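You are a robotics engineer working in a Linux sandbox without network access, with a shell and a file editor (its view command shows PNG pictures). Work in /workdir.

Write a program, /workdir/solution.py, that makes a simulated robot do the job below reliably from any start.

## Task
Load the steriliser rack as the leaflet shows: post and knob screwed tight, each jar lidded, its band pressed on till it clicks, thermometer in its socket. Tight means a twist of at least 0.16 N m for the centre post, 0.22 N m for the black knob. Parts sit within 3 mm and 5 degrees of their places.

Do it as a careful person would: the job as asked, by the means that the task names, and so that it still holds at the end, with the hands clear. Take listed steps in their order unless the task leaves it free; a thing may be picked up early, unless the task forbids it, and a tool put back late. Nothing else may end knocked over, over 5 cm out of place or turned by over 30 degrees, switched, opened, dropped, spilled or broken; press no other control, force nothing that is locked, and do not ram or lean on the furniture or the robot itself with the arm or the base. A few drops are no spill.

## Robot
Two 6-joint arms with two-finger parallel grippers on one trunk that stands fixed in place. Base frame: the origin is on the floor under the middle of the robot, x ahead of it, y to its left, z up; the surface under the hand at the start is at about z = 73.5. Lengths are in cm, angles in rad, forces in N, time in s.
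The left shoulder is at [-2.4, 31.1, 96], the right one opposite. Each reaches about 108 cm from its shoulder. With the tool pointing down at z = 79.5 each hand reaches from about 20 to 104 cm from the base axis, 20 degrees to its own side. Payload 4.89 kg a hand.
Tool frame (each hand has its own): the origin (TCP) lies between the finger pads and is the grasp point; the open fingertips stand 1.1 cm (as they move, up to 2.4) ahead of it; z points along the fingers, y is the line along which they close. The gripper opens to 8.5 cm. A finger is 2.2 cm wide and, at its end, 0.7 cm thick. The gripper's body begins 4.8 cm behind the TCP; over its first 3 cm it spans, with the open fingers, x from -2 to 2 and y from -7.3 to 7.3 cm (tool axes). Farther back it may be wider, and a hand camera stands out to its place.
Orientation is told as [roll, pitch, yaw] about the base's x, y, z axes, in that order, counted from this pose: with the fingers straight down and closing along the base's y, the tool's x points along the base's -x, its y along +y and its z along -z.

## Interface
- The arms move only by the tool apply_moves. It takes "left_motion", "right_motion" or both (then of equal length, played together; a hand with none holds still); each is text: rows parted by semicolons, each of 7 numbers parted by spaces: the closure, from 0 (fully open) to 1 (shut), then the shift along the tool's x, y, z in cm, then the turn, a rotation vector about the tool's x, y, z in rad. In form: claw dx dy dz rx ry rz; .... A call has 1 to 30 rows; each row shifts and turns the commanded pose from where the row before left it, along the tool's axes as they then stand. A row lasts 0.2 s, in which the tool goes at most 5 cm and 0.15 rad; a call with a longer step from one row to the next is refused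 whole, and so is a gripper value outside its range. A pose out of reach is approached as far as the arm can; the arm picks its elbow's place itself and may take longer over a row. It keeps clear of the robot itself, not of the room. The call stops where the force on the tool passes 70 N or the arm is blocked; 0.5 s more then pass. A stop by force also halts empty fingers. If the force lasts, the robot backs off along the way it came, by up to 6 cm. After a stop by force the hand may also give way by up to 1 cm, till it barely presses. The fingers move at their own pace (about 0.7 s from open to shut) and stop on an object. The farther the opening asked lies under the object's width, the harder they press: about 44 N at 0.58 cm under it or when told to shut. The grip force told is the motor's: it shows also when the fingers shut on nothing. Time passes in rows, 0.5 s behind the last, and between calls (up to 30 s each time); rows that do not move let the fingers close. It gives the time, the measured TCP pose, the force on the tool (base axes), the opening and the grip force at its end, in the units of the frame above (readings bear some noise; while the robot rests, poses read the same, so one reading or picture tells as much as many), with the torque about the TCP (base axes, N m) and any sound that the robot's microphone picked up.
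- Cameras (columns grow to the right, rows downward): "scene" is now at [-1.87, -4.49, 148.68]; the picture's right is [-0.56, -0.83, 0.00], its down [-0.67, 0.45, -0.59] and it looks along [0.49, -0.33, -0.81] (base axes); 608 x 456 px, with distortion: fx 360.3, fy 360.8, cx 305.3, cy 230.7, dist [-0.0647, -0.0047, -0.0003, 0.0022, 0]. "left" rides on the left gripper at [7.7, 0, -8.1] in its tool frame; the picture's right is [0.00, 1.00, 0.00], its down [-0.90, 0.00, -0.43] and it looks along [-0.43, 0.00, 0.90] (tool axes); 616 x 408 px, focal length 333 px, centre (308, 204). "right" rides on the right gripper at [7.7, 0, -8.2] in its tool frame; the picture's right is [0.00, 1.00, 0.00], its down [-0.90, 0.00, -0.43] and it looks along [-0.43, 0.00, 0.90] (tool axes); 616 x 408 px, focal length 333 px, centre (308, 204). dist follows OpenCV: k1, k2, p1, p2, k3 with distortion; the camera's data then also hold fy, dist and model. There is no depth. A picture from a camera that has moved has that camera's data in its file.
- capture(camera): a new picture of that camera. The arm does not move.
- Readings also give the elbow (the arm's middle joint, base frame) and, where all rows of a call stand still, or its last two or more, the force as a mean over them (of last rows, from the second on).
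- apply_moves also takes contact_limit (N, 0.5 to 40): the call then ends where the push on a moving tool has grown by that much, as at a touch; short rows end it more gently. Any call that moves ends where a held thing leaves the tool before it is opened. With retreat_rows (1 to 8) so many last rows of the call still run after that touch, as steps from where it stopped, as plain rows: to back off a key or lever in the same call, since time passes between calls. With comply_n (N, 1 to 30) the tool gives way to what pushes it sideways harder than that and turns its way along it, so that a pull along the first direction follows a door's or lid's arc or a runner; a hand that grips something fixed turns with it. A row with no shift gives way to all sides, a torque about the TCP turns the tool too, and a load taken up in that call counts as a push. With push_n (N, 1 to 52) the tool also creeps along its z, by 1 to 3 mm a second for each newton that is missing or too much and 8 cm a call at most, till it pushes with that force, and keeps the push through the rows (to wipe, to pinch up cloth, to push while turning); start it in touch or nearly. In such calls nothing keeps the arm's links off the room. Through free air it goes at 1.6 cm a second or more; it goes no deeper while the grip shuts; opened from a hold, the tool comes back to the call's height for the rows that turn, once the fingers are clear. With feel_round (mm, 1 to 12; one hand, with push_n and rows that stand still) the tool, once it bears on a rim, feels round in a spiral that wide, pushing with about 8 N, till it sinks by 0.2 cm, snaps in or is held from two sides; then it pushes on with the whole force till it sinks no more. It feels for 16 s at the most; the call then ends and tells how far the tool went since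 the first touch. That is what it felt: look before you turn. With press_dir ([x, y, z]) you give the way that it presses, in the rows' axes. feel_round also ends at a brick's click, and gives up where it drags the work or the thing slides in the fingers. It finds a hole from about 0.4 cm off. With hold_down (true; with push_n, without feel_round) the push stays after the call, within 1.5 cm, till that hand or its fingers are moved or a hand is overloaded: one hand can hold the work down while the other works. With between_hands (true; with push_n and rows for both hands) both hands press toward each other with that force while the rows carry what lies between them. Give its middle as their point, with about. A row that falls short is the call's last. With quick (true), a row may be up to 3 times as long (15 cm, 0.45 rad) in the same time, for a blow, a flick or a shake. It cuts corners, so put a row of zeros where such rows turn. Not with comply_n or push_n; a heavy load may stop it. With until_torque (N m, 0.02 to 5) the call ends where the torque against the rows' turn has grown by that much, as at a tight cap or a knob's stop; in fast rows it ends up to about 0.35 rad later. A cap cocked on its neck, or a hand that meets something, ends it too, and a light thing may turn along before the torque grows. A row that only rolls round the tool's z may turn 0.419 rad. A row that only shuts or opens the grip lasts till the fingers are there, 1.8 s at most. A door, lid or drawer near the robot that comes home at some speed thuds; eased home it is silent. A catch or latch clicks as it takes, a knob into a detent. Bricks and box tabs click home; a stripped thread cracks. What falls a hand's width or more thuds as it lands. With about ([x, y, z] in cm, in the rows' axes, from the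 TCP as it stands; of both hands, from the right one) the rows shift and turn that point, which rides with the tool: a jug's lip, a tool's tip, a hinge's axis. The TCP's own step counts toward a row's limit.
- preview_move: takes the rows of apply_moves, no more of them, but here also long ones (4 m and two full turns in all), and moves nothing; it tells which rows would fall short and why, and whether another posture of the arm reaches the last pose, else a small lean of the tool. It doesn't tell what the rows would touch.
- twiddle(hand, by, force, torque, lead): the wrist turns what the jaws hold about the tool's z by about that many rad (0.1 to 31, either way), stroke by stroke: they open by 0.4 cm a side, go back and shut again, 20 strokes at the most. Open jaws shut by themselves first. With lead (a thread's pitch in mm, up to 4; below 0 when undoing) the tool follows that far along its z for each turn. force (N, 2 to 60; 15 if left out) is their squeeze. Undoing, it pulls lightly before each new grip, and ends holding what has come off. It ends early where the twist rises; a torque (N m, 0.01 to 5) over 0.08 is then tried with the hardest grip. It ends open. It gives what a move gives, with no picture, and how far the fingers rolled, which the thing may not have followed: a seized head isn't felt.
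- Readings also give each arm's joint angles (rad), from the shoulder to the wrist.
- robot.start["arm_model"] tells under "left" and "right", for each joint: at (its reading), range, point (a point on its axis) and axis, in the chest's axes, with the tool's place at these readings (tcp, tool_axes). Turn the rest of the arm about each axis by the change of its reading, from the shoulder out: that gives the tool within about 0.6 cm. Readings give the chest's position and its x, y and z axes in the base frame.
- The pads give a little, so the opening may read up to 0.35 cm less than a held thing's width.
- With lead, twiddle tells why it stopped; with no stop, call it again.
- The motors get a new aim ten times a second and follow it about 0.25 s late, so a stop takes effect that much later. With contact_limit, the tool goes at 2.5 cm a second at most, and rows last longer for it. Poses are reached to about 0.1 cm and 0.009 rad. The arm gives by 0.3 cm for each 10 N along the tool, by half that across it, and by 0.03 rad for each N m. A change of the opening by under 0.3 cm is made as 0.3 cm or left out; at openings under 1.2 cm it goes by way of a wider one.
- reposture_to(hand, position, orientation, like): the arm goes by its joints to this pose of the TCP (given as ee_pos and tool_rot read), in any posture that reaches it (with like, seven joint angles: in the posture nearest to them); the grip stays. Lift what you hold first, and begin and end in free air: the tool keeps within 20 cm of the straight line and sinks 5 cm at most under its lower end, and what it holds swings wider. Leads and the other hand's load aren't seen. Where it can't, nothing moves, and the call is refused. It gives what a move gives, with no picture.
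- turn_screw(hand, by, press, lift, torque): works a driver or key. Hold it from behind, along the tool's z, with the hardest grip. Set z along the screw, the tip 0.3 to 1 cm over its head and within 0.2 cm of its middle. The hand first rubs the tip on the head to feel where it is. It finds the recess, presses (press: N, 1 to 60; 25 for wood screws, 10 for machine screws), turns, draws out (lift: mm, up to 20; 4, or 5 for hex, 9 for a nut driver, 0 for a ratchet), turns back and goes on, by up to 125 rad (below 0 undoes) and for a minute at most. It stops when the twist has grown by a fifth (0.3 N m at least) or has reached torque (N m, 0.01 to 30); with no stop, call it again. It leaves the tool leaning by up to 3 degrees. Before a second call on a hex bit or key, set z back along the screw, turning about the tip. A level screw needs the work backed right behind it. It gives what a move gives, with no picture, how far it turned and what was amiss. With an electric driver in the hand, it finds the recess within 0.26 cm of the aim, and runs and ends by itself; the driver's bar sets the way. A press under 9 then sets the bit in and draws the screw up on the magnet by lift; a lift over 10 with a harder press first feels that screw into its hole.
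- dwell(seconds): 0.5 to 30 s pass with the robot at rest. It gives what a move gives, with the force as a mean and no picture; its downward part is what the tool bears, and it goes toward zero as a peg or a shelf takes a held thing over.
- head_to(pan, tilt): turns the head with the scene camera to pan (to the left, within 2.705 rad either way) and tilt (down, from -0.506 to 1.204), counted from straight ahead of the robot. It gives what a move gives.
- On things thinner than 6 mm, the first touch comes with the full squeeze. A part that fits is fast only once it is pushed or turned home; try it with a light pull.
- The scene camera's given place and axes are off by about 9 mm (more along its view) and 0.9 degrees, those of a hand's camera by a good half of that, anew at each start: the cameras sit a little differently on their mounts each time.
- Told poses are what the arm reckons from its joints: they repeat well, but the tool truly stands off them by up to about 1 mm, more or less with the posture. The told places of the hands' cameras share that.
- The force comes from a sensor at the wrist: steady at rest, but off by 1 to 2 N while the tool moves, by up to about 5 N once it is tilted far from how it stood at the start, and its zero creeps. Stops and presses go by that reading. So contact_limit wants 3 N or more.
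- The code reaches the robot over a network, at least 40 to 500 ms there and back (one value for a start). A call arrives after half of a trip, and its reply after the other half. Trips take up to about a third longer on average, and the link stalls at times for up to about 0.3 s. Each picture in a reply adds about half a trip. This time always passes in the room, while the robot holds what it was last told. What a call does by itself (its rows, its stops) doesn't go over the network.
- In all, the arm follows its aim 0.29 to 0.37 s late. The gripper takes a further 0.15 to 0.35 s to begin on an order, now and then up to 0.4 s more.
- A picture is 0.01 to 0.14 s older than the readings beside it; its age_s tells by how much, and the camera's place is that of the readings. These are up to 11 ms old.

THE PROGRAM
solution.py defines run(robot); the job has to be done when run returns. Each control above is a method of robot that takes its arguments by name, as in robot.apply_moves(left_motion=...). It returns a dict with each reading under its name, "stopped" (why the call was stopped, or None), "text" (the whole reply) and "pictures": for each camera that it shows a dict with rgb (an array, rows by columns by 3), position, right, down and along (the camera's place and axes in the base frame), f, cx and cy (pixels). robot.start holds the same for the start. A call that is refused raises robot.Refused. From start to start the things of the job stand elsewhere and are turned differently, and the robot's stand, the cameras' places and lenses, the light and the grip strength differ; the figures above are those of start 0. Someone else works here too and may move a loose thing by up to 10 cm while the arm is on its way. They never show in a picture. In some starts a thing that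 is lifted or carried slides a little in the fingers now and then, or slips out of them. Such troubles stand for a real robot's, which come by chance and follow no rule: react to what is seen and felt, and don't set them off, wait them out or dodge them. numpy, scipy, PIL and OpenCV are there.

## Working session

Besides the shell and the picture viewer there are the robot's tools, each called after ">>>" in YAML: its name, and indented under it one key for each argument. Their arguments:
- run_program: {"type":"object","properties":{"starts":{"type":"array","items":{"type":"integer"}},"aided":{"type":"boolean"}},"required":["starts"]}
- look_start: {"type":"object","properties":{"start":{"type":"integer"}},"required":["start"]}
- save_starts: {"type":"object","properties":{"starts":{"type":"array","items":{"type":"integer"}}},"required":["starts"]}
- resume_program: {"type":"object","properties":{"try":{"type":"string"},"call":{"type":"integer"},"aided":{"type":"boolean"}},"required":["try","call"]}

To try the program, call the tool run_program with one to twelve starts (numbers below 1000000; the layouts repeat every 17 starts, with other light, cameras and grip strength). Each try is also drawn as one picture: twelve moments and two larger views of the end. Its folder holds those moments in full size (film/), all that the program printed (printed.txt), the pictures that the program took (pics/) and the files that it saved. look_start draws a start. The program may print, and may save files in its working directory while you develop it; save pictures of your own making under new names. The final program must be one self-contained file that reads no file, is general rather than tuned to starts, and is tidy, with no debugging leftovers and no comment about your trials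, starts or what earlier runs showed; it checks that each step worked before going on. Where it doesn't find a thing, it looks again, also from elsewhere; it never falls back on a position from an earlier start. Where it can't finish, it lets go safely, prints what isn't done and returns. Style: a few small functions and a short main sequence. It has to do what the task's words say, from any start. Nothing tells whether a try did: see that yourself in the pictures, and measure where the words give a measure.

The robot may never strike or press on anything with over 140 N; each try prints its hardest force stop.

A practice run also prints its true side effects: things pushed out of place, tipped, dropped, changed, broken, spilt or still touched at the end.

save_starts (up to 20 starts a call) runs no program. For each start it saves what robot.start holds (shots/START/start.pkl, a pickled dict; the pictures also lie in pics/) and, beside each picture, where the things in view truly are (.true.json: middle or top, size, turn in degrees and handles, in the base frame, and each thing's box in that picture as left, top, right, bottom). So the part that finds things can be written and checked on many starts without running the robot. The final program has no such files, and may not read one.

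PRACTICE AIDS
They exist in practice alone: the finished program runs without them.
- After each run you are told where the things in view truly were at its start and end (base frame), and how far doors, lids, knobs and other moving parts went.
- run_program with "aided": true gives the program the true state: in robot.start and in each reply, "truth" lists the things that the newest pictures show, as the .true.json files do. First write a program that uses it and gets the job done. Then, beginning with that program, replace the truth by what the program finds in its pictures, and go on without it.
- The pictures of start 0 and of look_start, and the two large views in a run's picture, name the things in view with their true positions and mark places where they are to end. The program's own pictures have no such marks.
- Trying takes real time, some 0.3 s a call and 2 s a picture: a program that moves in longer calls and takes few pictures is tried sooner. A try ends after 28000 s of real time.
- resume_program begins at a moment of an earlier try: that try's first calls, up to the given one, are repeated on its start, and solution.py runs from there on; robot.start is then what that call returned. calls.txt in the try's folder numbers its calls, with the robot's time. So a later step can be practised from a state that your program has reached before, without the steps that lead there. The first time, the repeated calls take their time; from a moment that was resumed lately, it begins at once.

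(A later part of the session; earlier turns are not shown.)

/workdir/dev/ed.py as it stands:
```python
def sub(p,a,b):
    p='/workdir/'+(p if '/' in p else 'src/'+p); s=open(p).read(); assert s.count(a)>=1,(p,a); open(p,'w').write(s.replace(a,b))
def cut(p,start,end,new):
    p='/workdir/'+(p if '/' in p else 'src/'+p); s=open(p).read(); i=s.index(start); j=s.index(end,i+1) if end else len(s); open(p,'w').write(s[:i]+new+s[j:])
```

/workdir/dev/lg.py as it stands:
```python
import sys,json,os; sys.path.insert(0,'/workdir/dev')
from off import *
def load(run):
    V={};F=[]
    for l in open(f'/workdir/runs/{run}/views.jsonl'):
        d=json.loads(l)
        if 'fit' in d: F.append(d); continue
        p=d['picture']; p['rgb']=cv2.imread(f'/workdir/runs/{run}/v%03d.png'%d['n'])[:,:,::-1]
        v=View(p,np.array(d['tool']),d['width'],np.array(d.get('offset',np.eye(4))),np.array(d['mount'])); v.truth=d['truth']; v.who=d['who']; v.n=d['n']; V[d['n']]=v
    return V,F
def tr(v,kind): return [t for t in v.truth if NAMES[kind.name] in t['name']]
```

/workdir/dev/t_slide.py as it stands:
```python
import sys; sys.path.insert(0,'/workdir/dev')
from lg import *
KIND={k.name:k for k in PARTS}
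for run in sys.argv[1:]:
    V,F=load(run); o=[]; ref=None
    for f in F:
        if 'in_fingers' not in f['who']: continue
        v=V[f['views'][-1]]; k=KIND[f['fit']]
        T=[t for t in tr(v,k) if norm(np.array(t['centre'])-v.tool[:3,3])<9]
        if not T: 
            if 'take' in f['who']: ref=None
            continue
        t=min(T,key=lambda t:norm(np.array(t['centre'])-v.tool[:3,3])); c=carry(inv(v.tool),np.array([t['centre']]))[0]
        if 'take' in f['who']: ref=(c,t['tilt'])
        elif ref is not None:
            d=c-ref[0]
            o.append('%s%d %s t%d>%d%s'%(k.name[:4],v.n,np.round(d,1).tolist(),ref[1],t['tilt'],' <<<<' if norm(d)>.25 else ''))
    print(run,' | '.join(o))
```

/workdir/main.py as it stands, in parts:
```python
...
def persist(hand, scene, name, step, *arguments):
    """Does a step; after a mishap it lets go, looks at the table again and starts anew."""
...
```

>>> run_program:
  starts: [0,2,3,5,10,12,15,16]
  aided: true

```text
start 0: the program ran to its end; ended at 1816 s after 865 calls; force stops 0; side effects: none; picture: runs/017_start0/film.png
truly, at the start (base frame, cm): steriliser rack middle [54.6, -42.6, 76.3], turned -89.0 degrees; jar of cherries middle [46.4, -18.6, 77.2], turned -171.0 degrees; jar of cherries middle [53.2, 9.3, 77.2], turned -92.0 degrees; jar of cherries middle [39.6, 1.1, 77.2], turned 177.0 degrees; jar of cherries middle [31.0, -7.3, 77.2], turned -101.0 degrees; jar of cherries middle [57.4, -23.2, 77.2], turned -19.0 degrees; glass lid middle [46.0, -73.7, 75.0], turned 56.0 degrees; glass lid middle [37.3, -52.8, 75.0], turned 122.0 degrees; glass lid middle [56.0, -58.2, 75.0], turned 55.0 degrees; glass lid middle [34.9, -75.8, 75.0], turned 149.0 degrees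; glass lid middle [49.6, -85.8, 75.0], turned 4.0 degrees; blue hold-down star middle [60.7, -7.5, 74.8], turned 95.0 degrees; dial thermometer middle [36.5, -63.8, 74.6], turned -97.0 degrees; centre post middle [62.2, -65.8, 80.9], turned -90.0 degrees; brass band middle [31.6, -35.2, 74.3], turned -106.0 degrees; brass band middle [54.5, -70.7, 74.3], turned -101.0 degrees
truly, at the end (base frame, cm): steriliser rack middle [54.6, -42.6, 76.3], turned -89.0 degrees; jar of cherries middle [49.4, -46.6, 78.4], turned 77.0 degrees; jar of cherries middle [61.3, -42.6, 78.4], turned -166.0 degrees; jar of cherries middle [56.6, -36.3, 78.4], turned 49.0 degrees; jar of cherries middle [49.3, -38.9, 78.4], turned -137.0 degrees; jar of cherries middle [56.8, -48.9, 78.4], turned -106.0 degrees; glass lid middle [56.6, -36.3, 83.0], turned 132.0 degrees; glass lid middle [49.3, -38.9, 83.0], turned 150.0 degrees; glass lid middle [56.9, -48.9, 83.0], turned 93.0 degrees; glass lid middle [61.4, -42.6, 83.0], turned -158.0 degrees; glass lid middle [49.4, -46.6, 83.0], turned 50.0 degrees; blue hold-down star middle [54.1, -42.2, 84.5], turned 55.0 degrees; dial thermometer middle [36.5, -63.8, 74.6], turned -97.0 degrees; centre post middle [54.6, -42.6, 80.9], turned -60.0 degrees; brass band middle [56.8, -48.9, 82.4], turned -165.0 degrees; brass band middle [49.4, -46.6, 82.4], turned -32.0 degrees
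touch -0.060721710638887316
jar: it is not where it was
jar: it slipped
touch band -0.08216339253617377
touch band -0.07216339253616866
touch band -0.06216339253617775
touch band -0.06216339253617775
touch band -0.08216339253617377
knob: it is not where it was
knob: it does not go in
knob: it does not go in
knob: it does not go in
knob: it does not go in
Not done: the knob is not in its place.
calls 865 real 2513 s

start 2: the program ran to its end; ended at 1286 s after 564 calls; force stops 0; side effects: none; picture: runs/017_start2/film.png
truly, at the start (base frame, cm): steriliser rack middle [58.6, -51.0, 76.3], turned -90.0 degrees; jar of cherries middle [42.5, -42.0, 77.2], turned 115.0 degrees; jar of cherries middle [39.7, -32.3, 77.2], turned 2.0 degrees; jar of cherries middle [43.7, -22.4, 77.2], turned -98.0 degrees; jar of cherries middle [37.5, -11.5, 77.2], turned 77.0 degrees; jar of cherries middle [71.5, -34.1, 77.2], turned -96.0 degrees; glass lid middle [41.8, -57.1, 75.0], turned -6.0 degrees; glass lid middle [70.2, -93.7, 75.0], turned -134.0 degrees; glass lid middle [40.7, -66.2, 75.0], turned 58.0 degrees; glass lid middle [38.9, -78.5, 75.0], turned 78.0 degrees; glass lid middle [47.7, -103.9, 75.0], turned -90.0 degrees; blue hold-down star middle [61.4, -16.9, 74.8], turned -46.0 degrees; dial thermometer middle [45.1, -71.5, 74.6], turned -32.0 degrees; centre post middle [67.2, -75.8, 80.9], turned -90.0 degrees; brass band middle [67.0, -67.6, 74.3], turned -148.0 degrees; brass band middle [55.0, -80.0, 74.3], turned -74.0 degrees
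truly, at the end (base frame, cm): steriliser rack middle [58.6, -50.9, 76.3], turned -90.0 degrees; jar of cherries middle [53.4, -47.0, 78.4], turned 142.0 degrees; jar of cherries middle [60.7, -57.2, 78.4], turned -58.0 degrees; jar of cherries middle [53.4, -54.8, 78.4], turned 149.0 degrees; jar of cherries middle [65.3, -50.9, 78.4], turned 9.0 degrees; jar of cherries middle [60.8, -44.7, 78.4], turned -171.0 degrees; glass lid middle [53.5, -47.1, 83.0], turned 23.0 degrees; glass lid middle [53.4, -54.8, 83.0], turned -88.0 degrees; glass lid middle [65.4, -50.9, 83.0], turned 87.0 degrees; glass lid middle [60.8, -57.2, 83.0], turned 174.0 degrees; glass lid middle [60.8, -44.6, 83.0], turned -2.0 degrees; blue hold-down star middle [59.3, -51.0, 84.5], turned -90.0 degrees; dial thermometer middle [49.3, -51.0, 81.4], turned 54.0 degrees; centre post middle [58.6, -50.9, 80.9], turned -64.0 degrees; brass band middle [60.7, -57.2, 82.4], turned -126.0 degrees; brass band middle [60.8, -44.7, 82.4], turned -130.0 degrees
touch -0.04598019305103662
touch band -0.057421874948317964
touch band -0.03742187494832194
touch band -0.06742187494832308
touch band -0.04742187494832706
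touch band -0.057421874948317964
touch 0.004019806948946325
wiggle [ 0.31  0.63 -0.06]
UNCONFIRMED thermometer 0.23761070171991985
The rack is loaded.
calls 564 real 1658 s

start 3: the program ran to its end; ended at 774 s after 353 calls; force stops 0; side effects: none; picture: runs/017_start3/film.png
truly, at the start (base frame, cm): steriliser rack middle [55.2, -39.5, 76.3], turned -90.0 degrees; jar of cherries middle [35.8, -46.3, 77.2], turned -13.0 degrees; jar of cherries middle [45.9, -13.1, 77.2], turned -113.0 degrees; jar of cherries middle [38.5, -28.2, 77.2], turned 180.0 degrees; jar of cherries middle [32.5, -19.5, 77.2], turned 107.0 degrees; jar of cherries middle [56.5, -23.5, 77.2], turned -94.0 degrees; glass lid middle [36.7, -71.5, 75.0], turned -173.0 degrees; glass lid middle [55.7, -90.0, 75.0], turned -112.0 degrees; glass lid middle [64.5, -56.6, 75.0], turned 9.0 degrees; glass lid middle [39.0, -57.6, 75.0], turned -143.0 degrees; blue hold-down star middle [60.0, -7.1, 74.8], turned -54.0 degrees; dial thermometer middle [46.9, -81.2, 74.6], turned -131.0 degrees; centre post middle [62.7, -65.6, 80.9], turned -88.0 degrees; brass band middle [56.6, -56.3, 74.3], turned -100.0 degrees; brass band middle [65.6, -88.8, 74.3], turned 70.0 degrees; brass band middle [47.1, -73.9, 74.3], turned -92.0 degrees
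truly, at the end (base frame, cm): steriliser rack middle [55.1, -39.5, 76.3], turned -91.0 degrees; jar of cherries middle [30.5, -44.0, 76.4], turned 67.0 degrees; jar of cherries middle [61.8, -39.5, 78.4], turned -172.0 degrees; jar of cherries middle [57.3, -33.1, 78.4], turned 97.0 degrees; jar of cherries middle [49.9, -35.5, 78.4], turned 95.0 degrees; jar of cherries middle [49.8, -43.2, 78.4], turned 115.0 degrees; glass lid middle [36.7, -71.5, 75.0], turned -173.0 degrees; glass lid middle [55.7, -90.0, 75.0], turned -112.0 degrees; glass lid middle [64.5, -56.6, 75.0], turned 9.0 degrees; glass lid middle [39.0, -57.6, 75.0], turned -143.0 degrees; glass lid middle [24.5, -77.8, 75.0], turned -143.0 degrees; blue hold-down star middle [60.0, -7.1, 74.8], turned -54.0 degrees; dial thermometer middle [46.9, -81.2, 74.6], turned -131.0 degrees; centre post middle [55.1, -39.5, 80.9], turned -60.0 degrees; brass band middle [56.6, -56.3, 74.3], turned -100.0 degrees; brass band middle [65.6, -88.8, 74.3], turned 70.0 degrees
touch -0.09630955593262058
jar: it slipped
jar: it slipped
jar: it is not to be seen
jar: it is not to be seen
jar: it is not to be seen
jar: it is not to be seen
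jar: it is not to be seen
Not done: the jar is not in its place.
calls 353 real 957 s

start 5: the program ran to its end; ended at 1756 s after 799 calls; force stops 0; side effects: none; picture: runs/017_start5/film.png
truly, at the start (base frame, cm): steriliser rack middle [51.7, -46.8, 76.3], turned 3.0 degrees; jar of cherries middle [49.1, -30.6, 77.2], turned -75.0 degrees; jar of cherries middle [39.5, -17.8, 77.2], turned -175.0 degrees; jar of cherries middle [70.0, -32.8, 77.2], turned 179.0 degrees; jar of cherries middle [29.8, -0.8, 77.2], turned 125.0 degrees; jar of cherries middle [59.8, -30.5, 77.2], turned -90.0 degrees; glass lid middle [49.5, -83.2, 75.0], turned 114.0 degrees; glass lid middle [59.0, -98.5, 75.0], turned 146.0 degrees; glass lid middle [70.0, -93.5, 75.0], turned -164.0 degrees; glass lid middle [49.4, -91.1, 75.0], turned 18.0 degrees; glass lid middle [29.4, -82.6, 75.0], turned 143.0 degrees; blue hold-down star middle [61.0, -10.8, 74.8], turned -57.0 degrees; dial thermometer middle [66.4, -79.9, 75.1], turned 75.0 degrees; centre post middle [67.2, -70.8, 80.9], turned -90.0 degrees; brass band middle [32.2, -69.5, 74.3], turned 27.0 degrees; brass band middle [62.1, -62.5, 74.3], turned -98.0 degrees
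truly, at the end (base frame, cm): steriliser rack middle [51.8, -46.8, 76.3], turned 2.0 degrees; jar of cherries middle [58.0, -44.6, 78.4], turned -13.0 degrees; jar of cherries middle [45.5, -45.0, 78.4], turned 172.0 degrees; jar of cherries middle [55.8, -52.0, 78.4], turned -178.0 degrees; jar of cherries middle [51.5, -40.2, 78.4], turned 7.0 degrees; jar of cherries middle [48.2, -52.3, 78.4], turned -149.0 degrees; glass lid middle [58.0, -44.6, 83.0], turned 155.0 degrees; glass lid middle [48.2, -52.3, 83.0], turned -143.0 degrees; glass lid middle [55.9, -52.0, 83.0], turned -147.0 degrees; glass lid middle [51.5, -40.1, 83.0], turned 35.0 degrees; glass lid middle [45.5, -45.0, 83.0], turned -169.0 degrees; blue hold-down star middle [52.2, -47.3, 84.5], turned -141.0 degrees; dial thermometer middle [52.3, -56.0, 81.4], turned 9.0 degrees; centre post middle [51.8, -46.8, 80.9], turned -65.0 degrees; brass band middle [51.5, -40.2, 82.4], turned 7.0 degrees; brass band middle [58.0, -44.6, 82.4], turned 152.0 degrees
touch -0.10759689506143388
lid: it does not go in
lid: the fingers missed it
lid: it does not go in
touch band -0.11903857695871523
touch band -0.0990385769587192
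touch band -0.11903857695871523
touch band -0.0990385769587192
touch band -0.08903857695871409
star: it slipped
touch -0.06759689506142763
wiggle [-0.05  0.35  0.03]
UNCONFIRMED thermometer 0.08648014281477247
The rack is loaded.
calls 799 real 2295 s

start 10: the program ran to its end; ended at 1344 s after 593 calls; force stops 0; side effects: none; picture: runs/017_start10/film.png
truly, at the start (base frame, cm): steriliser rack middle [64.8, -46.5, 76.3], turned -88.0 degrees; jar of cherries middle [36.7, -30.2, 77.2], turned 153.0 degrees; jar of cherries middle [46.6, -36.9, 77.2], turned -6.0 degrees; jar of cherries middle [46.7, -23.1, 77.2], turned -49.0 degrees; jar of cherries middle [44.2, -7.1, 77.2], turned -97.0 degrees; jar of cherries middle [72.3, -30.0, 77.2], turned 38.0 degrees; glass lid middle [58.0, -67.4, 75.0], turned -165.0 degrees; glass lid middle [43.4, -45.5, 75.0], turned 95.0 degrees; glass lid middle [61.8, -86.1, 75.0], turned -168.0 degrees; glass lid middle [63.3, -93.5, 75.0], turned -170.0 degrees; blue hold-down star middle [66.2, -12.6, 74.8], turned -45.0 degrees; dial thermometer middle [77.1, -69.9, 75.3], turned -44.0 degrees; centre post middle [73.1, -69.5, 80.9], turned -84.0 degrees; brass band middle [72.3, -61.8, 74.3], turned 90.0 degrees; brass band middle [34.8, -79.5, 74.3], turned 124.0 degrees; brass band middle [55.6, -76.1, 74.3], turned -61.0 degrees
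truly, at the end (base frame, cm): steriliser rack middle [64.8, -46.5, 76.3], turned -88.0 degrees; jar of cherries middle [59.6, -50.6, 78.4], turned 57.0 degrees; jar of cherries middle [67.1, -52.7, 78.4], turned -63.0 degrees; jar of cherries middle [71.5, -46.3, 78.4], turned -93.0 degrees; jar of cherries middle [59.4, -42.8, 78.4], turned -125.0 degrees; jar of cherries middle [66.7, -40.2, 78.4], turned -42.0 degrees; glass lid middle [59.5, -42.8, 83.0], turned -141.0 degrees; glass lid middle [67.1, -52.7, 83.0], turned 97.0 degrees; glass lid middle [59.6, -50.6, 83.0], turned -120.0 degrees; glass lid middle [71.6, -46.3, 83.0], turned 107.0 degrees; glass lid middle [66.7, -40.2, 83.0], turned -93.0 degrees; blue hold-down star middle [65.5, -46.4, 84.5], turned -88.0 degrees; dial thermometer middle [55.7, -46.7, 81.4], turned -137.0 degrees; centre post middle [64.8, -46.5, 80.9], turned -64.0 degrees; brass band middle [67.1, -52.7, 82.4], turned -89.0 degrees; brass band middle [71.5, -46.3, 82.4], turned -166.0 degrees
touch -0.04419542839750079
touch band -0.05563711029478213
touch band -0.03563711029478611
touch band -0.03563711029478611
touch band -0.025637110294780996
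touch band -0.03563711029478611
touch 0.015804571602501483
wiggle [0.02 0.62 0.03]
UNCONFIRMED thermometer 0.03783830851316452
The rack is loaded.
calls 593 real 1699 s

start 12: the program ran to its end; ended at 1254 s after 575 calls; force stops 0; side effects: none; picture: runs/017_start12/film.png
truly, at the start (base frame, cm): steriliser rack middle [55.7, -40.2, 76.3], turned -89.0 degrees; jar of cherries middle [46.1, -24.0, 77.2], turned -78.0 degrees; jar of cherries middle [40.7, -15.0, 77.2], turned -157.0 degrees; jar of cherries middle [40.4, -5.0, 77.2], turned -120.0 degrees; jar of cherries middle [39.4, 8.9, 77.2], turned -147.0 degrees; jar of cherries middle [60.7, -23.9, 77.2], turned -111.0 degrees; glass lid middle [38.1, -29.2, 75.0], turned 100.0 degrees; glass lid middle [35.6, -41.9, 75.0], turned 163.0 degrees; glass lid middle [48.0, -77.0, 75.0], turned 71.0 degrees; glass lid middle [55.6, -85.2, 75.0], turned 72.0 degrees; glass lid middle [24.5, -80.0, 75.0], turned 115.0 degrees; blue hold-down star middle [58.4, -4.2, 74.8], turned -62.0 degrees; dial thermometer middle [65.4, -70.9, 75.3], turned -91.0 degrees; centre post middle [61.2, -66.9, 80.9], turned -75.0 degrees; brass band middle [42.6, -60.6, 74.3], turned -73.0 degrees; brass band middle [53.5, -57.8, 74.3], turned 12.0 degrees
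truly, at the end (base frame, cm): steriliser rack middle [55.7, -40.1, 76.3], turned -89.0 degrees; jar of cherries middle [50.3, -36.3, 78.4], turned -70.0 degrees; jar of cherries middle [50.5, -44.1, 78.4], turned 84.0 degrees; jar of cherries middle [57.7, -33.8, 78.4], turned 121.0 degrees; jar of cherries middle [62.3, -40.0, 78.4], turned 132.0 degrees; jar of cherries middle [57.9, -46.4, 78.4], turned 122.0 degrees; glass lid middle [50.4, -36.3, 83.0], turned 94.0 degrees; glass lid middle [57.9, -46.3, 83.0], turned 172.0 degrees; glass lid middle [50.5, -44.1, 83.0], turned 110.0 degrees; glass lid middle [57.7, -33.9, 83.0], turned 156.0 degrees; glass lid middle [62.4, -40.0, 83.0], turned -177.0 degrees; blue hold-down star middle [56.3, -40.2, 84.5], turned -88.0 degrees; dial thermometer middle [45.6, -40.0, 79.4], turned 63.0 degrees; centre post middle [55.7, -40.1, 80.9], turned -49.0 degrees; brass band middle [62.3, -40.0, 82.4], turned -28.0 degrees; brass band middle [57.9, -46.4, 82.4], turned -9.0 degrees
touch -0.04255461253609383
touch band -0.07399629443337119
touch band -0.05399629443337517
touch band -0.06399629443338029
touch band -0.06399629443338029
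touch band -0.06399629443338029
touch -0.002554612536087575
wiggle [-0.01 -0.03  0.02]
UNCONFIRMED thermometer 0.3082064884464915
The rack is loaded.
calls 575 real 1635 s

start 15: the program ran to its end; ended at 1332 s after 577 calls; force stops 0; side effects: none; picture: runs/017_start15/film.png
truly, at the start (base frame, cm): steriliser rack middle [57.3, -40.5, 76.3], turned -82.0 degrees; jar of cherries middle [36.8, -54.5, 77.2], turned 178.0 degrees; jar of cherries middle [41.1, -22.6, 77.2], turned -112.0 degrees; jar of cherries middle [66.6, 10.6, 77.2], turned 106.0 degrees; jar of cherries middle [57.6, 15.5, 77.2], turned 81.0 degrees; jar of cherries middle [32.2, -3.6, 77.2], turned -158.0 degrees; glass lid middle [61.5, -58.5, 75.0], turned -10.0 degrees; glass lid middle [26.5, -56.1, 75.0], turned -176.0 degrees; glass lid middle [64.3, -87.2, 75.0], turned -151.0 degrees; glass lid middle [46.9, -77.8, 75.0], turned 87.0 degrees; glass lid middle [49.2, -85.1, 75.0], turned 99.0 degrees; blue hold-down star middle [58.4, -7.5, 74.8], turned -52.0 degrees; dial thermometer middle [66.5, -69.1, 75.3], turned -46.0 degrees; centre post middle [62.0, -66.8, 80.9], turned -92.0 degrees; brass band middle [51.7, -59.1, 74.3], turned -97.0 degrees; brass band middle [50.1, -94.9, 74.3], turned 59.0 degrees
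truly, at the end (base frame, cm): steriliser rack middle [57.3, -40.5, 76.3], turned -83.0 degrees; jar of cherries middle [63.9, -39.6, 78.4], turned -167.0 degrees; jar of cherries middle [51.6, -37.3, 78.4], turned -112.0 degrees; jar of cherries middle [52.6, -45.1, 78.4], turned -6.0 degrees; jar of cherries middle [60.2, -46.4, 78.4], turned -23.0 degrees; jar of cherries middle [58.6, -34.0, 78.4], turned 90.0 degrees; glass lid middle [52.6, -45.1, 83.0], turned 20.0 degrees; glass lid middle [60.3, -46.5, 83.0], turned -122.0 degrees; glass lid middle [51.6, -37.3, 83.0], turned -113.0 degrees; glass lid middle [58.5, -34.0, 83.0], turned 177.0 degrees; glass lid middle [64.0, -39.6, 83.0], turned 152.0 degrees; blue hold-down star middle [58.0, -40.4, 84.5], turned -83.0 degrees; dial thermometer middle [48.1, -41.6, 81.4], turned -69.0 degrees; centre post middle [57.3, -40.5, 80.9], turned -62.0 degrees; brass band middle [60.2, -46.4, 82.4], turned -90.0 degrees; brass band middle [63.9, -39.6, 82.4], turned 126.0 degrees
touch -0.07975608391703304
touch band -0.09119776581432859
touch band -0.07119776581431836
touch band -0.07119776581431836
touch band -0.08119776581432347
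touch band -0.07119776581431836
touch -0.019756083917044975
wiggle [-0.05  0.21 -0.27]
UNCONFIRMED thermometer 0.10351436138153076
The rack is loaded.
calls 577 real 1711 s

start 16: the program ran to its end; ended at 1471 s after 607 calls; force stops 0; side effects: none; picture: runs/017_start16/film.png
truly, at the start (base frame, cm): steriliser rack middle [53.6, -51.0, 76.3], turned -90.0 degrees; jar of cherries middle [45.1, -32.1, 77.2], turned -94.0 degrees; jar of cherries middle [36.1, -28.2, 77.2], turned -19.0 degrees; jar of cherries middle [31.4, -43.0, 77.2], turned -113.0 degrees; jar of cherries middle [41.0, -1.8, 77.2], turned -96.0 degrees; jar of cherries middle [55.2, -28.8, 77.2], turned -61.0 degrees; glass lid middle [36.9, -53.9, 75.0], turned -149.0 degrees; glass lid middle [48.7, -96.4, 75.0], turned -105.0 degrees; glass lid middle [44.0, -69.6, 75.0], turned -11.0 degrees; glass lid middle [61.5, -94.4, 75.0], turned 111.0 degrees; glass lid middle [50.5, -105.7, 75.0], turned 55.0 degrees; blue hold-down star middle [55.2, -11.5, 74.8], turned 87.0 degrees; dial thermometer middle [60.1, -97.0, 75.4], turned -1.0 degrees; centre post middle [63.7, -75.7, 80.9], turned -82.0 degrees; brass band middle [54.0, -67.3, 74.3], turned -48.0 degrees; brass band middle [53.9, -76.2, 74.3], turned -90.0 degrees
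truly, at the end (base frame, cm): steriliser rack middle [53.6, -51.0, 76.3], turned -91.0 degrees; jar of cherries middle [48.3, -54.9, 78.4], turned 175.0 degrees; jar of cherries middle [60.3, -51.1, 78.4], turned -58.0 degrees; jar of cherries middle [55.6, -57.3, 78.4], turned -151.0 degrees; jar of cherries middle [55.8, -44.7, 78.4], turned 144.0 degrees; jar of cherries middle [48.4, -47.1, 78.4], turned -145.0 degrees; glass lid middle [55.7, -57.3, 83.0], turned -134.0 degrees; glass lid middle [48.3, -54.9, 83.0], turned -61.0 degrees; glass lid middle [60.3, -51.1, 83.0], turned 18.0 degrees; glass lid middle [55.8, -44.7, 83.0], turned 103.0 degrees; glass lid middle [48.3, -47.1, 83.0], turned 100.0 degrees; blue hold-down star middle [53.1, -50.7, 84.5], turned 53.0 degrees; dial thermometer middle [44.5, -51.0, 81.4], turned 166.0 degrees; centre post middle [53.6, -51.0, 80.9], turned -57.0 degrees; brass band middle [48.3, -54.9, 82.4], turned -79.0 degrees; brass band middle [55.6, -57.3, 82.4], turned 33.0 degrees
touch -0.09664370514731502
jar: it is not where it was
touch band -0.10808538704459636
touch band -0.09808538704460545
touch band -0.10808538704459636
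touch band -0.08808538704460034
touch band -0.10808538704459636
touch -0.04664370514731786
wiggle [0.24 0.7  0.36]
UNCONFIRMED thermometer 0.04144161194562912
The rack is loaded.
calls 607 real 1842 s
```

```bash
cd /workdir
cat > dev/sh.sh <<'EOF'
#!/bin/bash
# usage: sh.sh RUN FROM TO  (call numbers)
awk -v a=$2 -v b=$3 '/^[0-9]+ /{n=$1} n>=a && n<=b' /workdir/runs/$1/log.txt | grep -vE "trim<|overview<|preview:" | sed -E 's/<persist[a-z<>]*//; s/stopped in row [0-9]+ \(right hand\): the force.*/STOP/; s/stopped in row [0-9]+ \(right hand\)://; s/lean 0.0 //; s/\{.contact_limit.: ([0-9.]+)\}/cl\1/; s/ t[0-9]+\/[0-9]+//' | cut -c1-${4:-220}
EOF
chmod +x dev/sh.sh; grep -n "MISHAP" -B1 runs/017_start3/log.txt | cut -c1-60 | head -8; python dev/t_slide.py 017_start0 017_start3 017_start5 017_start12 | tr '|' '\n' | grep -E "<<<<|017|t[0-9]+>[2-9]"
```

```text
59-80 take<fetch<put<persist  [45.95 -12.98 83.34] [0.00 0.0
60:!! MISHAP it slipped
--
110-139 take<fetch<put<persist  [35.82 -46.30 83.20] [0.00 0
111:!! MISHAP it slipped
--
202-== jar put
203:!! MISHAP it is not to be seen
017_start0 post58 [0.1, -0.0, 0.0] t0>0 
017_start3 post55 [0.0, 0.0, -0.0] t0>1 
017_start5 post58 [-0.0, 0.0, 0.1] t0>0 
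 lid250 [0.0, -0.0, 0.6] t0>0 <<<< 
 lid256 [-0.0, 0.0, 0.7] t0>1 <<<< 
 lid262 [-0.0, -0.0, 0.6] t0>3 <<<< 
 lid342 [-0.1, -0.0, 0.7] t0>0 <<<< 
 lid348 [-0.0, -0.1, 0.6] t0>1 <<<< 
 lid356 [-0.0, -0.0, 0.6] t0>1 <<<< 
 lid406 [0.0, -0.0, 0.3] t0>0 <<<< 
017_start12 post59 [-0.1, 0.0, 0.0] t1>0 
 ther557 [0.1, 0.0, -0.0] t78>6
```

```bash
cd /workdir && dev/sh.sh 017_start3 70 84; echo; dev/sh.sh 017_start3 128 143; echo; grep -n "MISHAP it slipped" runs/017_start0/log.txt runs/017_start5/log.txt -B2 -A4 | cut -c16-250
```

```text
71 open<take<fetch<put  [55.19 -39.45 96.45] [0.00 0.00 -0.26] F [0 0 -1] w 6.99 0
72 move<take<fetch<put  [45.88 -13.02 92.01] [0.00 0.00 0.40] F [-0 -1 -0] w 6.99 0
73 feel<take<fetch<put cl8 [45.99 -13.04 86.08] [0.00 0.00 0.39] F [1 -0 1] w 6.99 0
   fit jar measure<relocate<take<fetch<put v74 [45.93 -12.99 73.50] moved [0.01 0.02 0.00] score 0.78 err [0.03 0.11 0.00] tilt 0
77 feel<take<fetch<put cl8 [45.95 -13.01 79.08] [0.01 -0.00 0.40] F [0 -0 1] w 6.99 0
78 open<take<fetch<put  [45.93 -13.01 79.10] [0.01 -0.00 0.40] F [-1 0 1] w 5.8 48
   fit jar in_fingers<take<fetch<put v79 [45.54 -13.05 74.15] lean 1.4 moved [-0.40 -0.05 0.65] score 0.41 err [-0.34 -0.08 0.65] tilt 0
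80 take<fetch<put  [45.95 -12.98 83.34] [0.00 0.00 0.40] F [0 -0 0] w 0.0 37  the held thing left the tool; the commanded 
!! MISHAP it slipped
81 open<release<let_go  [45.95 -12.98 83.35] [0.00 -0.00 0.40] F [0 -0 0] w 1.27 0
82 move<withdraw<let_go  [45.91 -13.02 90.33] [0.00 -0.01 0.40] F [0 -1 -1] w 1.27 0

128 feel<take<fetch<put cl8 [35.74 -46.26 86.12] [-0.01 0.00 -0.65] F [0 -0 1] w 7.09 0
   fit jar measure<relocate<take<fetch<put v129 [35.87 -46.21 73.50] moved [0.06 0.01 0.00] score 0.65 err [0.07 0.09 0.00] tilt 0
133 feel<take<fetch<put cl8 [35.80 -46.14 79.09] [0.00 0.00 -0.66] F [0 0 -0] w 7.09 0
137 open<take<fetch<put  [35.87 -46.31 79.21] [0.00 0.00 -0.66] F [0 -1 -1] w 5.8 48
   fit jar in_fingers<take<fetch<put v138 [35.79 -46.19 73.94] lean 1.7 moved [-0.03 0.09 0.44] score 0.24 err [-0.09 0.18 0.44] tilt 0
139 take<fetch<put  [35.82 -46.30 83.20] [0.00 0.00 -0.66] F [0 -0 -0] w 4.72 0  the held thing left the tool; the commanded 
!! MISHAP it slipped
140 feel<let_go cl5 [35.88 -46.32 79.24] [0.00 0.01 -0.66] F [0 0 0] w 0.0 39
141 open<release<let_go  [35.89 -46.32 79.24] [0.00 0.01 -0.66] F [0 0 0] w 1.27 0
142 move<withdraw<let_go  [35.93 -46.34 86.20] [0.00 0.01 -0.66] F [-0 -0 -0] w 1.27 0

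/log.txt-173-   fit jar in_fingers<take<fetch<put<persist v199 [56.85 -23.29 73.88] lean 2.1 moved [-0.42 -0.10 0.38] score 0.58 err [-0.42 -0.07 0.38] tilt 0
/log.txt-174-200 take<fetch<put<persist  [57.55 -23.15 83.07] [-0.00 0.29 0.13] F [0 0 -2] w 4.84 43 t487/590
/log.txt:175:!! MISHAP it slipped
/log.txt-176-201 feel<let_go<persist<persist {'contact_limit': 5} [57.54 -23.17 81.62] [-0.00 0.29 0.13] F [0 1 -2] w 4.84 43 t489/592 stopped in row 5 (right hand): the force on the tool changed by as much as 
/log.txt-177-202 open<release<let_go<persist  [57.54 -23.18 81.64] [-0.00 0.29 0.13] F [0 0 0] w 6.21 0 t490/594
/log.txt-178-203 move<withdraw<let_go<persist  [57.60 -23.15 88.67] [-0.01 0.30 0.13] F [0 0 1] w 6.21 0 t491/595
/log.txt-179-205 move<overview<table_views<survey  [53.43 -97.95 112.70] [0.00 0.44 0.01] F [0 1 1] w 6.21 0 t497/599

/log.txt-586-621 take<fetch<put<persist  [60.44 -11.12 80.65] [0.00 0.00 0.58] F [-0 -0 -1] w 2.59 41 t1296/1588
/log.txt-587-623 move<bring<set_in<fetch  [60.49 -11.08 92.75] [-0.00 0.00 0.58] F [-0 -0 1] w 0.0 32 t1298/1589 stopped in row 4 (right hand): the held thing left the tool; the commanded 
/log.txt:588:!! MISHAP it slipped
/log.txt-589-624 open<release<let_go<persist  [60.50 -11.08 92.79] [-0.00 0.00 0.58] F [-0 -0 1] w 1.3 0 t1299/1591
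/log.txt-590-625 move<withdraw<let_go<persist  [60.48 -11.08 99.73] [-0.00 0.00 0.58] F [-0 0 1] w 1.3 0 t1300/1591
/log.txt-591-627 move<overview<table_views<survey  [44.14 -78.02 112.63] [0.00 0.44 -0.00] F [0 -2 1] w 1.3 0 t1305/1594
/log.txt-592-630 move<overview<table_views<survey  [44.09 -37.93 112.67] [-0.00 0.44 0.00] F [-0 -2 1] w 1.3 0 t1308/1597
```

```bash
cd /workdir && dev/sh.sh 017_start5 244 306 200 | grep -v "find_rack"
```

```text
245 open<take<fetch<put  [59.00 -98.53 77.52] [-0.01 0.00 -1.05] F [-0 -0 1] w 1.76 41
   fit lid in_fingers<take<fetch<put v246 [58.83 -98.29 73.64] lean 7.6 moved [-0.16 0.25 0.14] score 0.56 err [-0.07 0.03 0.08] tilt 0
247 take<fetch<put  [58.95 -98.50 81.45] [-0.01 0.00 -1.05] F [-0 -0 -0] w 1.76 40
249 move<bring<set_in<fetch  [48.03 -52.29 93.45] [-0.01 -0.00 0.17] F [0 -1 0] w 1.76 40
   fit lid in_fingers<set_in<fetch<put v250 [47.82 -52.30 89.35] lean 0.4 moved [-0.23 0.00 -0.09] score 0.68 err [-0.17 0.00 0.50] tilt 0
251 feel<lower<set_in<fetch cl8 [48.22 -52.32 86.91] [-0.01 -0.00 0.17] F [-0 -0 0] w 1.76 41
253 feel<lower<set_in<fetch cl5 [48.11 -52.27 86.13] [-0.01 -0.00 0.17] F [-0 -1 2] w 1.76 40 STOP
254 push<lower<set_in<fetch {'push_n': 8, 'feel_round': 6} [47.73 -51.97 86.18] [-0.03 -0.01 0.16] F [2 -8 8] w 1.76 41 the right tool went since the first touch: [-0.39, 0.32, 0.05]
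255 move<set_in<fetch<put  [47.93 -52.08 93.09] [0.02 0.00 0.17] F [-0 -1 -0] w 1.76 40
   fit lid in_fingers<set_in<fetch<put v256 [47.77 -52.02 88.95] lean 2.8 moved [-0.14 -0.02 -0.12] score 0.68 err [-0.19 -0.07 0.50] tilt 1
257 feel<lower<set_in<fetch cl8 [48.10 -52.33 86.79] [-0.01 0.00 0.17] F [-0 -0 1] w 1.76 41
259 feel<lower<set_in<fetch cl5 [48.22 -52.32 86.14] [-0.00 -0.00 0.17] F [0 -0 2] w 1.76 41 STOP
260 push<lower<set_in<fetch {'push_n': 8, 'feel_round': 6} [48.09 -52.89 86.27] [0.02 -0.02 0.18] F [2 4 6] w 1.76 41 the right tool went since the first touch: [-0.14, -0.59, 0.16]
261 move<set_in<fetch<put  [48.01 -52.35 93.21] [-0.02 0.01 0.17] F [0 -1 -0] w 1.76 41
   fit lid in_fingers<set_in<fetch<put v262 [47.74 -52.42 89.08] lean 2.4 moved [-0.27 -0.00 -0.11] score 0.69 err [-0.21 0.01 0.42] tilt 3
263 feel<lower<set_in<fetch cl8 [48.20 -52.29 86.89] [-0.01 -0.00 0.17] F [-0 -1 1] w 1.76 42
264 feel<lower<set_in<fetch cl5 [48.18 -52.28 86.17] [-0.01 -0.00 0.17] F [-0 -1 2] w 1.76 41 STOP
265 push<lower<set_in<fetch {'push_n': 8, 'feel_round': 6} [48.02 -52.66 86.06] [0.00 -0.01 0.17] F [-0 1 9] w 1.76 41 the right tool went since the first touch: [-0.18, -0.39, -0.08]
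266 move<set_in<fetch<put  [47.94 -52.35 93.12] [-0.00 -0.00 0.17] F [-1 -0 0] w 1.76 40
267 move<let_go  [58.86 -98.51 93.70] [-0.01 -0.01 -1.06] F [-0 -0 0] w 1.76 41
268 feel<let_go cl5 [59.04 -98.47 79.02] [-0.01 0.00 -1.05] F [-0 -0 1] w 1.76 40
269 feel<let_go cl5 [59.10 -98.41 78.05] [-0.01 -0.00 -1.05] F [-0 -1 2] w 1.76 40 STOP
270 open<release<let_go  [59.10 -98.41 78.05] [-0.01 -0.00 -1.05] F [-0 -1 1] w 3.02 0
271 move<withdraw<let_go  [59.09 -98.41 85.03] [-0.01 -0.00 -1.05] F [-1 -0 0] w 3.02 0
   parts star[60.5 -11.2] lid[59.1 -98.4] lid[49.5 -83.3] lid[70.1 -93.6] band[56.1 7.0] band[62.0 -62.5] band[53.2 -73.6] band[47.0 -63.6] band[32.2 -69.6] knob[72.8 -65.5] thermometer[59.7 -79.1] ra
   choose ('lid', 'cost 0.23 gap 6.22', '[59.11 -98.42 77.50]', 'yaw -1.05', 'sin pitch 0.00', 2.3, 0.72)
293 open<take<fetch<put  [64.70 -77.92 112.80] [-0.00 0.30 -0.00] F [0 -2 1] w 3.02 0
294 move<take<fetch<put  [59.14 -98.45 92.01] [-0.00 0.01 -1.04] F [-0 0 1] w 3.02 0
295 feel<take<fetch<put cl8 [59.20 -98.47 84.49] [0.00 -0.00 -1.04] F [-0 -0 1] w 3.02 0
   fit lid measure<relocate<take<fetch<put v296 [59.11 -98.41 73.50] moved [-0.01 0.01 0.00] score 0.87 err [0.01 -0.01 0.05] tilt 0
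298 feel<take<fetch<put cl8 [59.14 -98.42 77.47] [-0.00 0.00 -1.05] F [-0 -1 2] w 3.02 0
299 open<take<fetch<put  [59.14 -98.42 77.47] [-0.00 0.00 -1.05] F [-0 -1 2] w 0.0 33
   fit lid in_fingers<take<fetch<put v300 [59.67 -98.60 73.81] lean 3.6 moved [0.54 -0.20 0.31] score 0.01 err [1.82 -6.78 0.36] tilt 0
!! MISHAP the fingers missed it
301 open<release<let_go  [59.14 -98.42 77.47] [-0.00 0.00 -1.05] F [-0 -1 2] w 1.3 0
302 move<withdraw<let_go  [59.08 -98.40 84.43] [-0.00 0.00 -1.05] F [-0 -1 1] w 1.3 0
```

```bash
cd /workdir; wc -l src/*; ls
```

```text
   77 src/a_head.py
  124 src/b_models.py
  163 src/c_vision.py
  109 src/d_hand.py
  138 src/e_scene.py
   78 src/f_plan.py
  196 src/g_carry.py
  117 src/h_task.py
 1002 total
data
dev
main.py
pics
runs
shots
solution.py
src
start0
tmp
```

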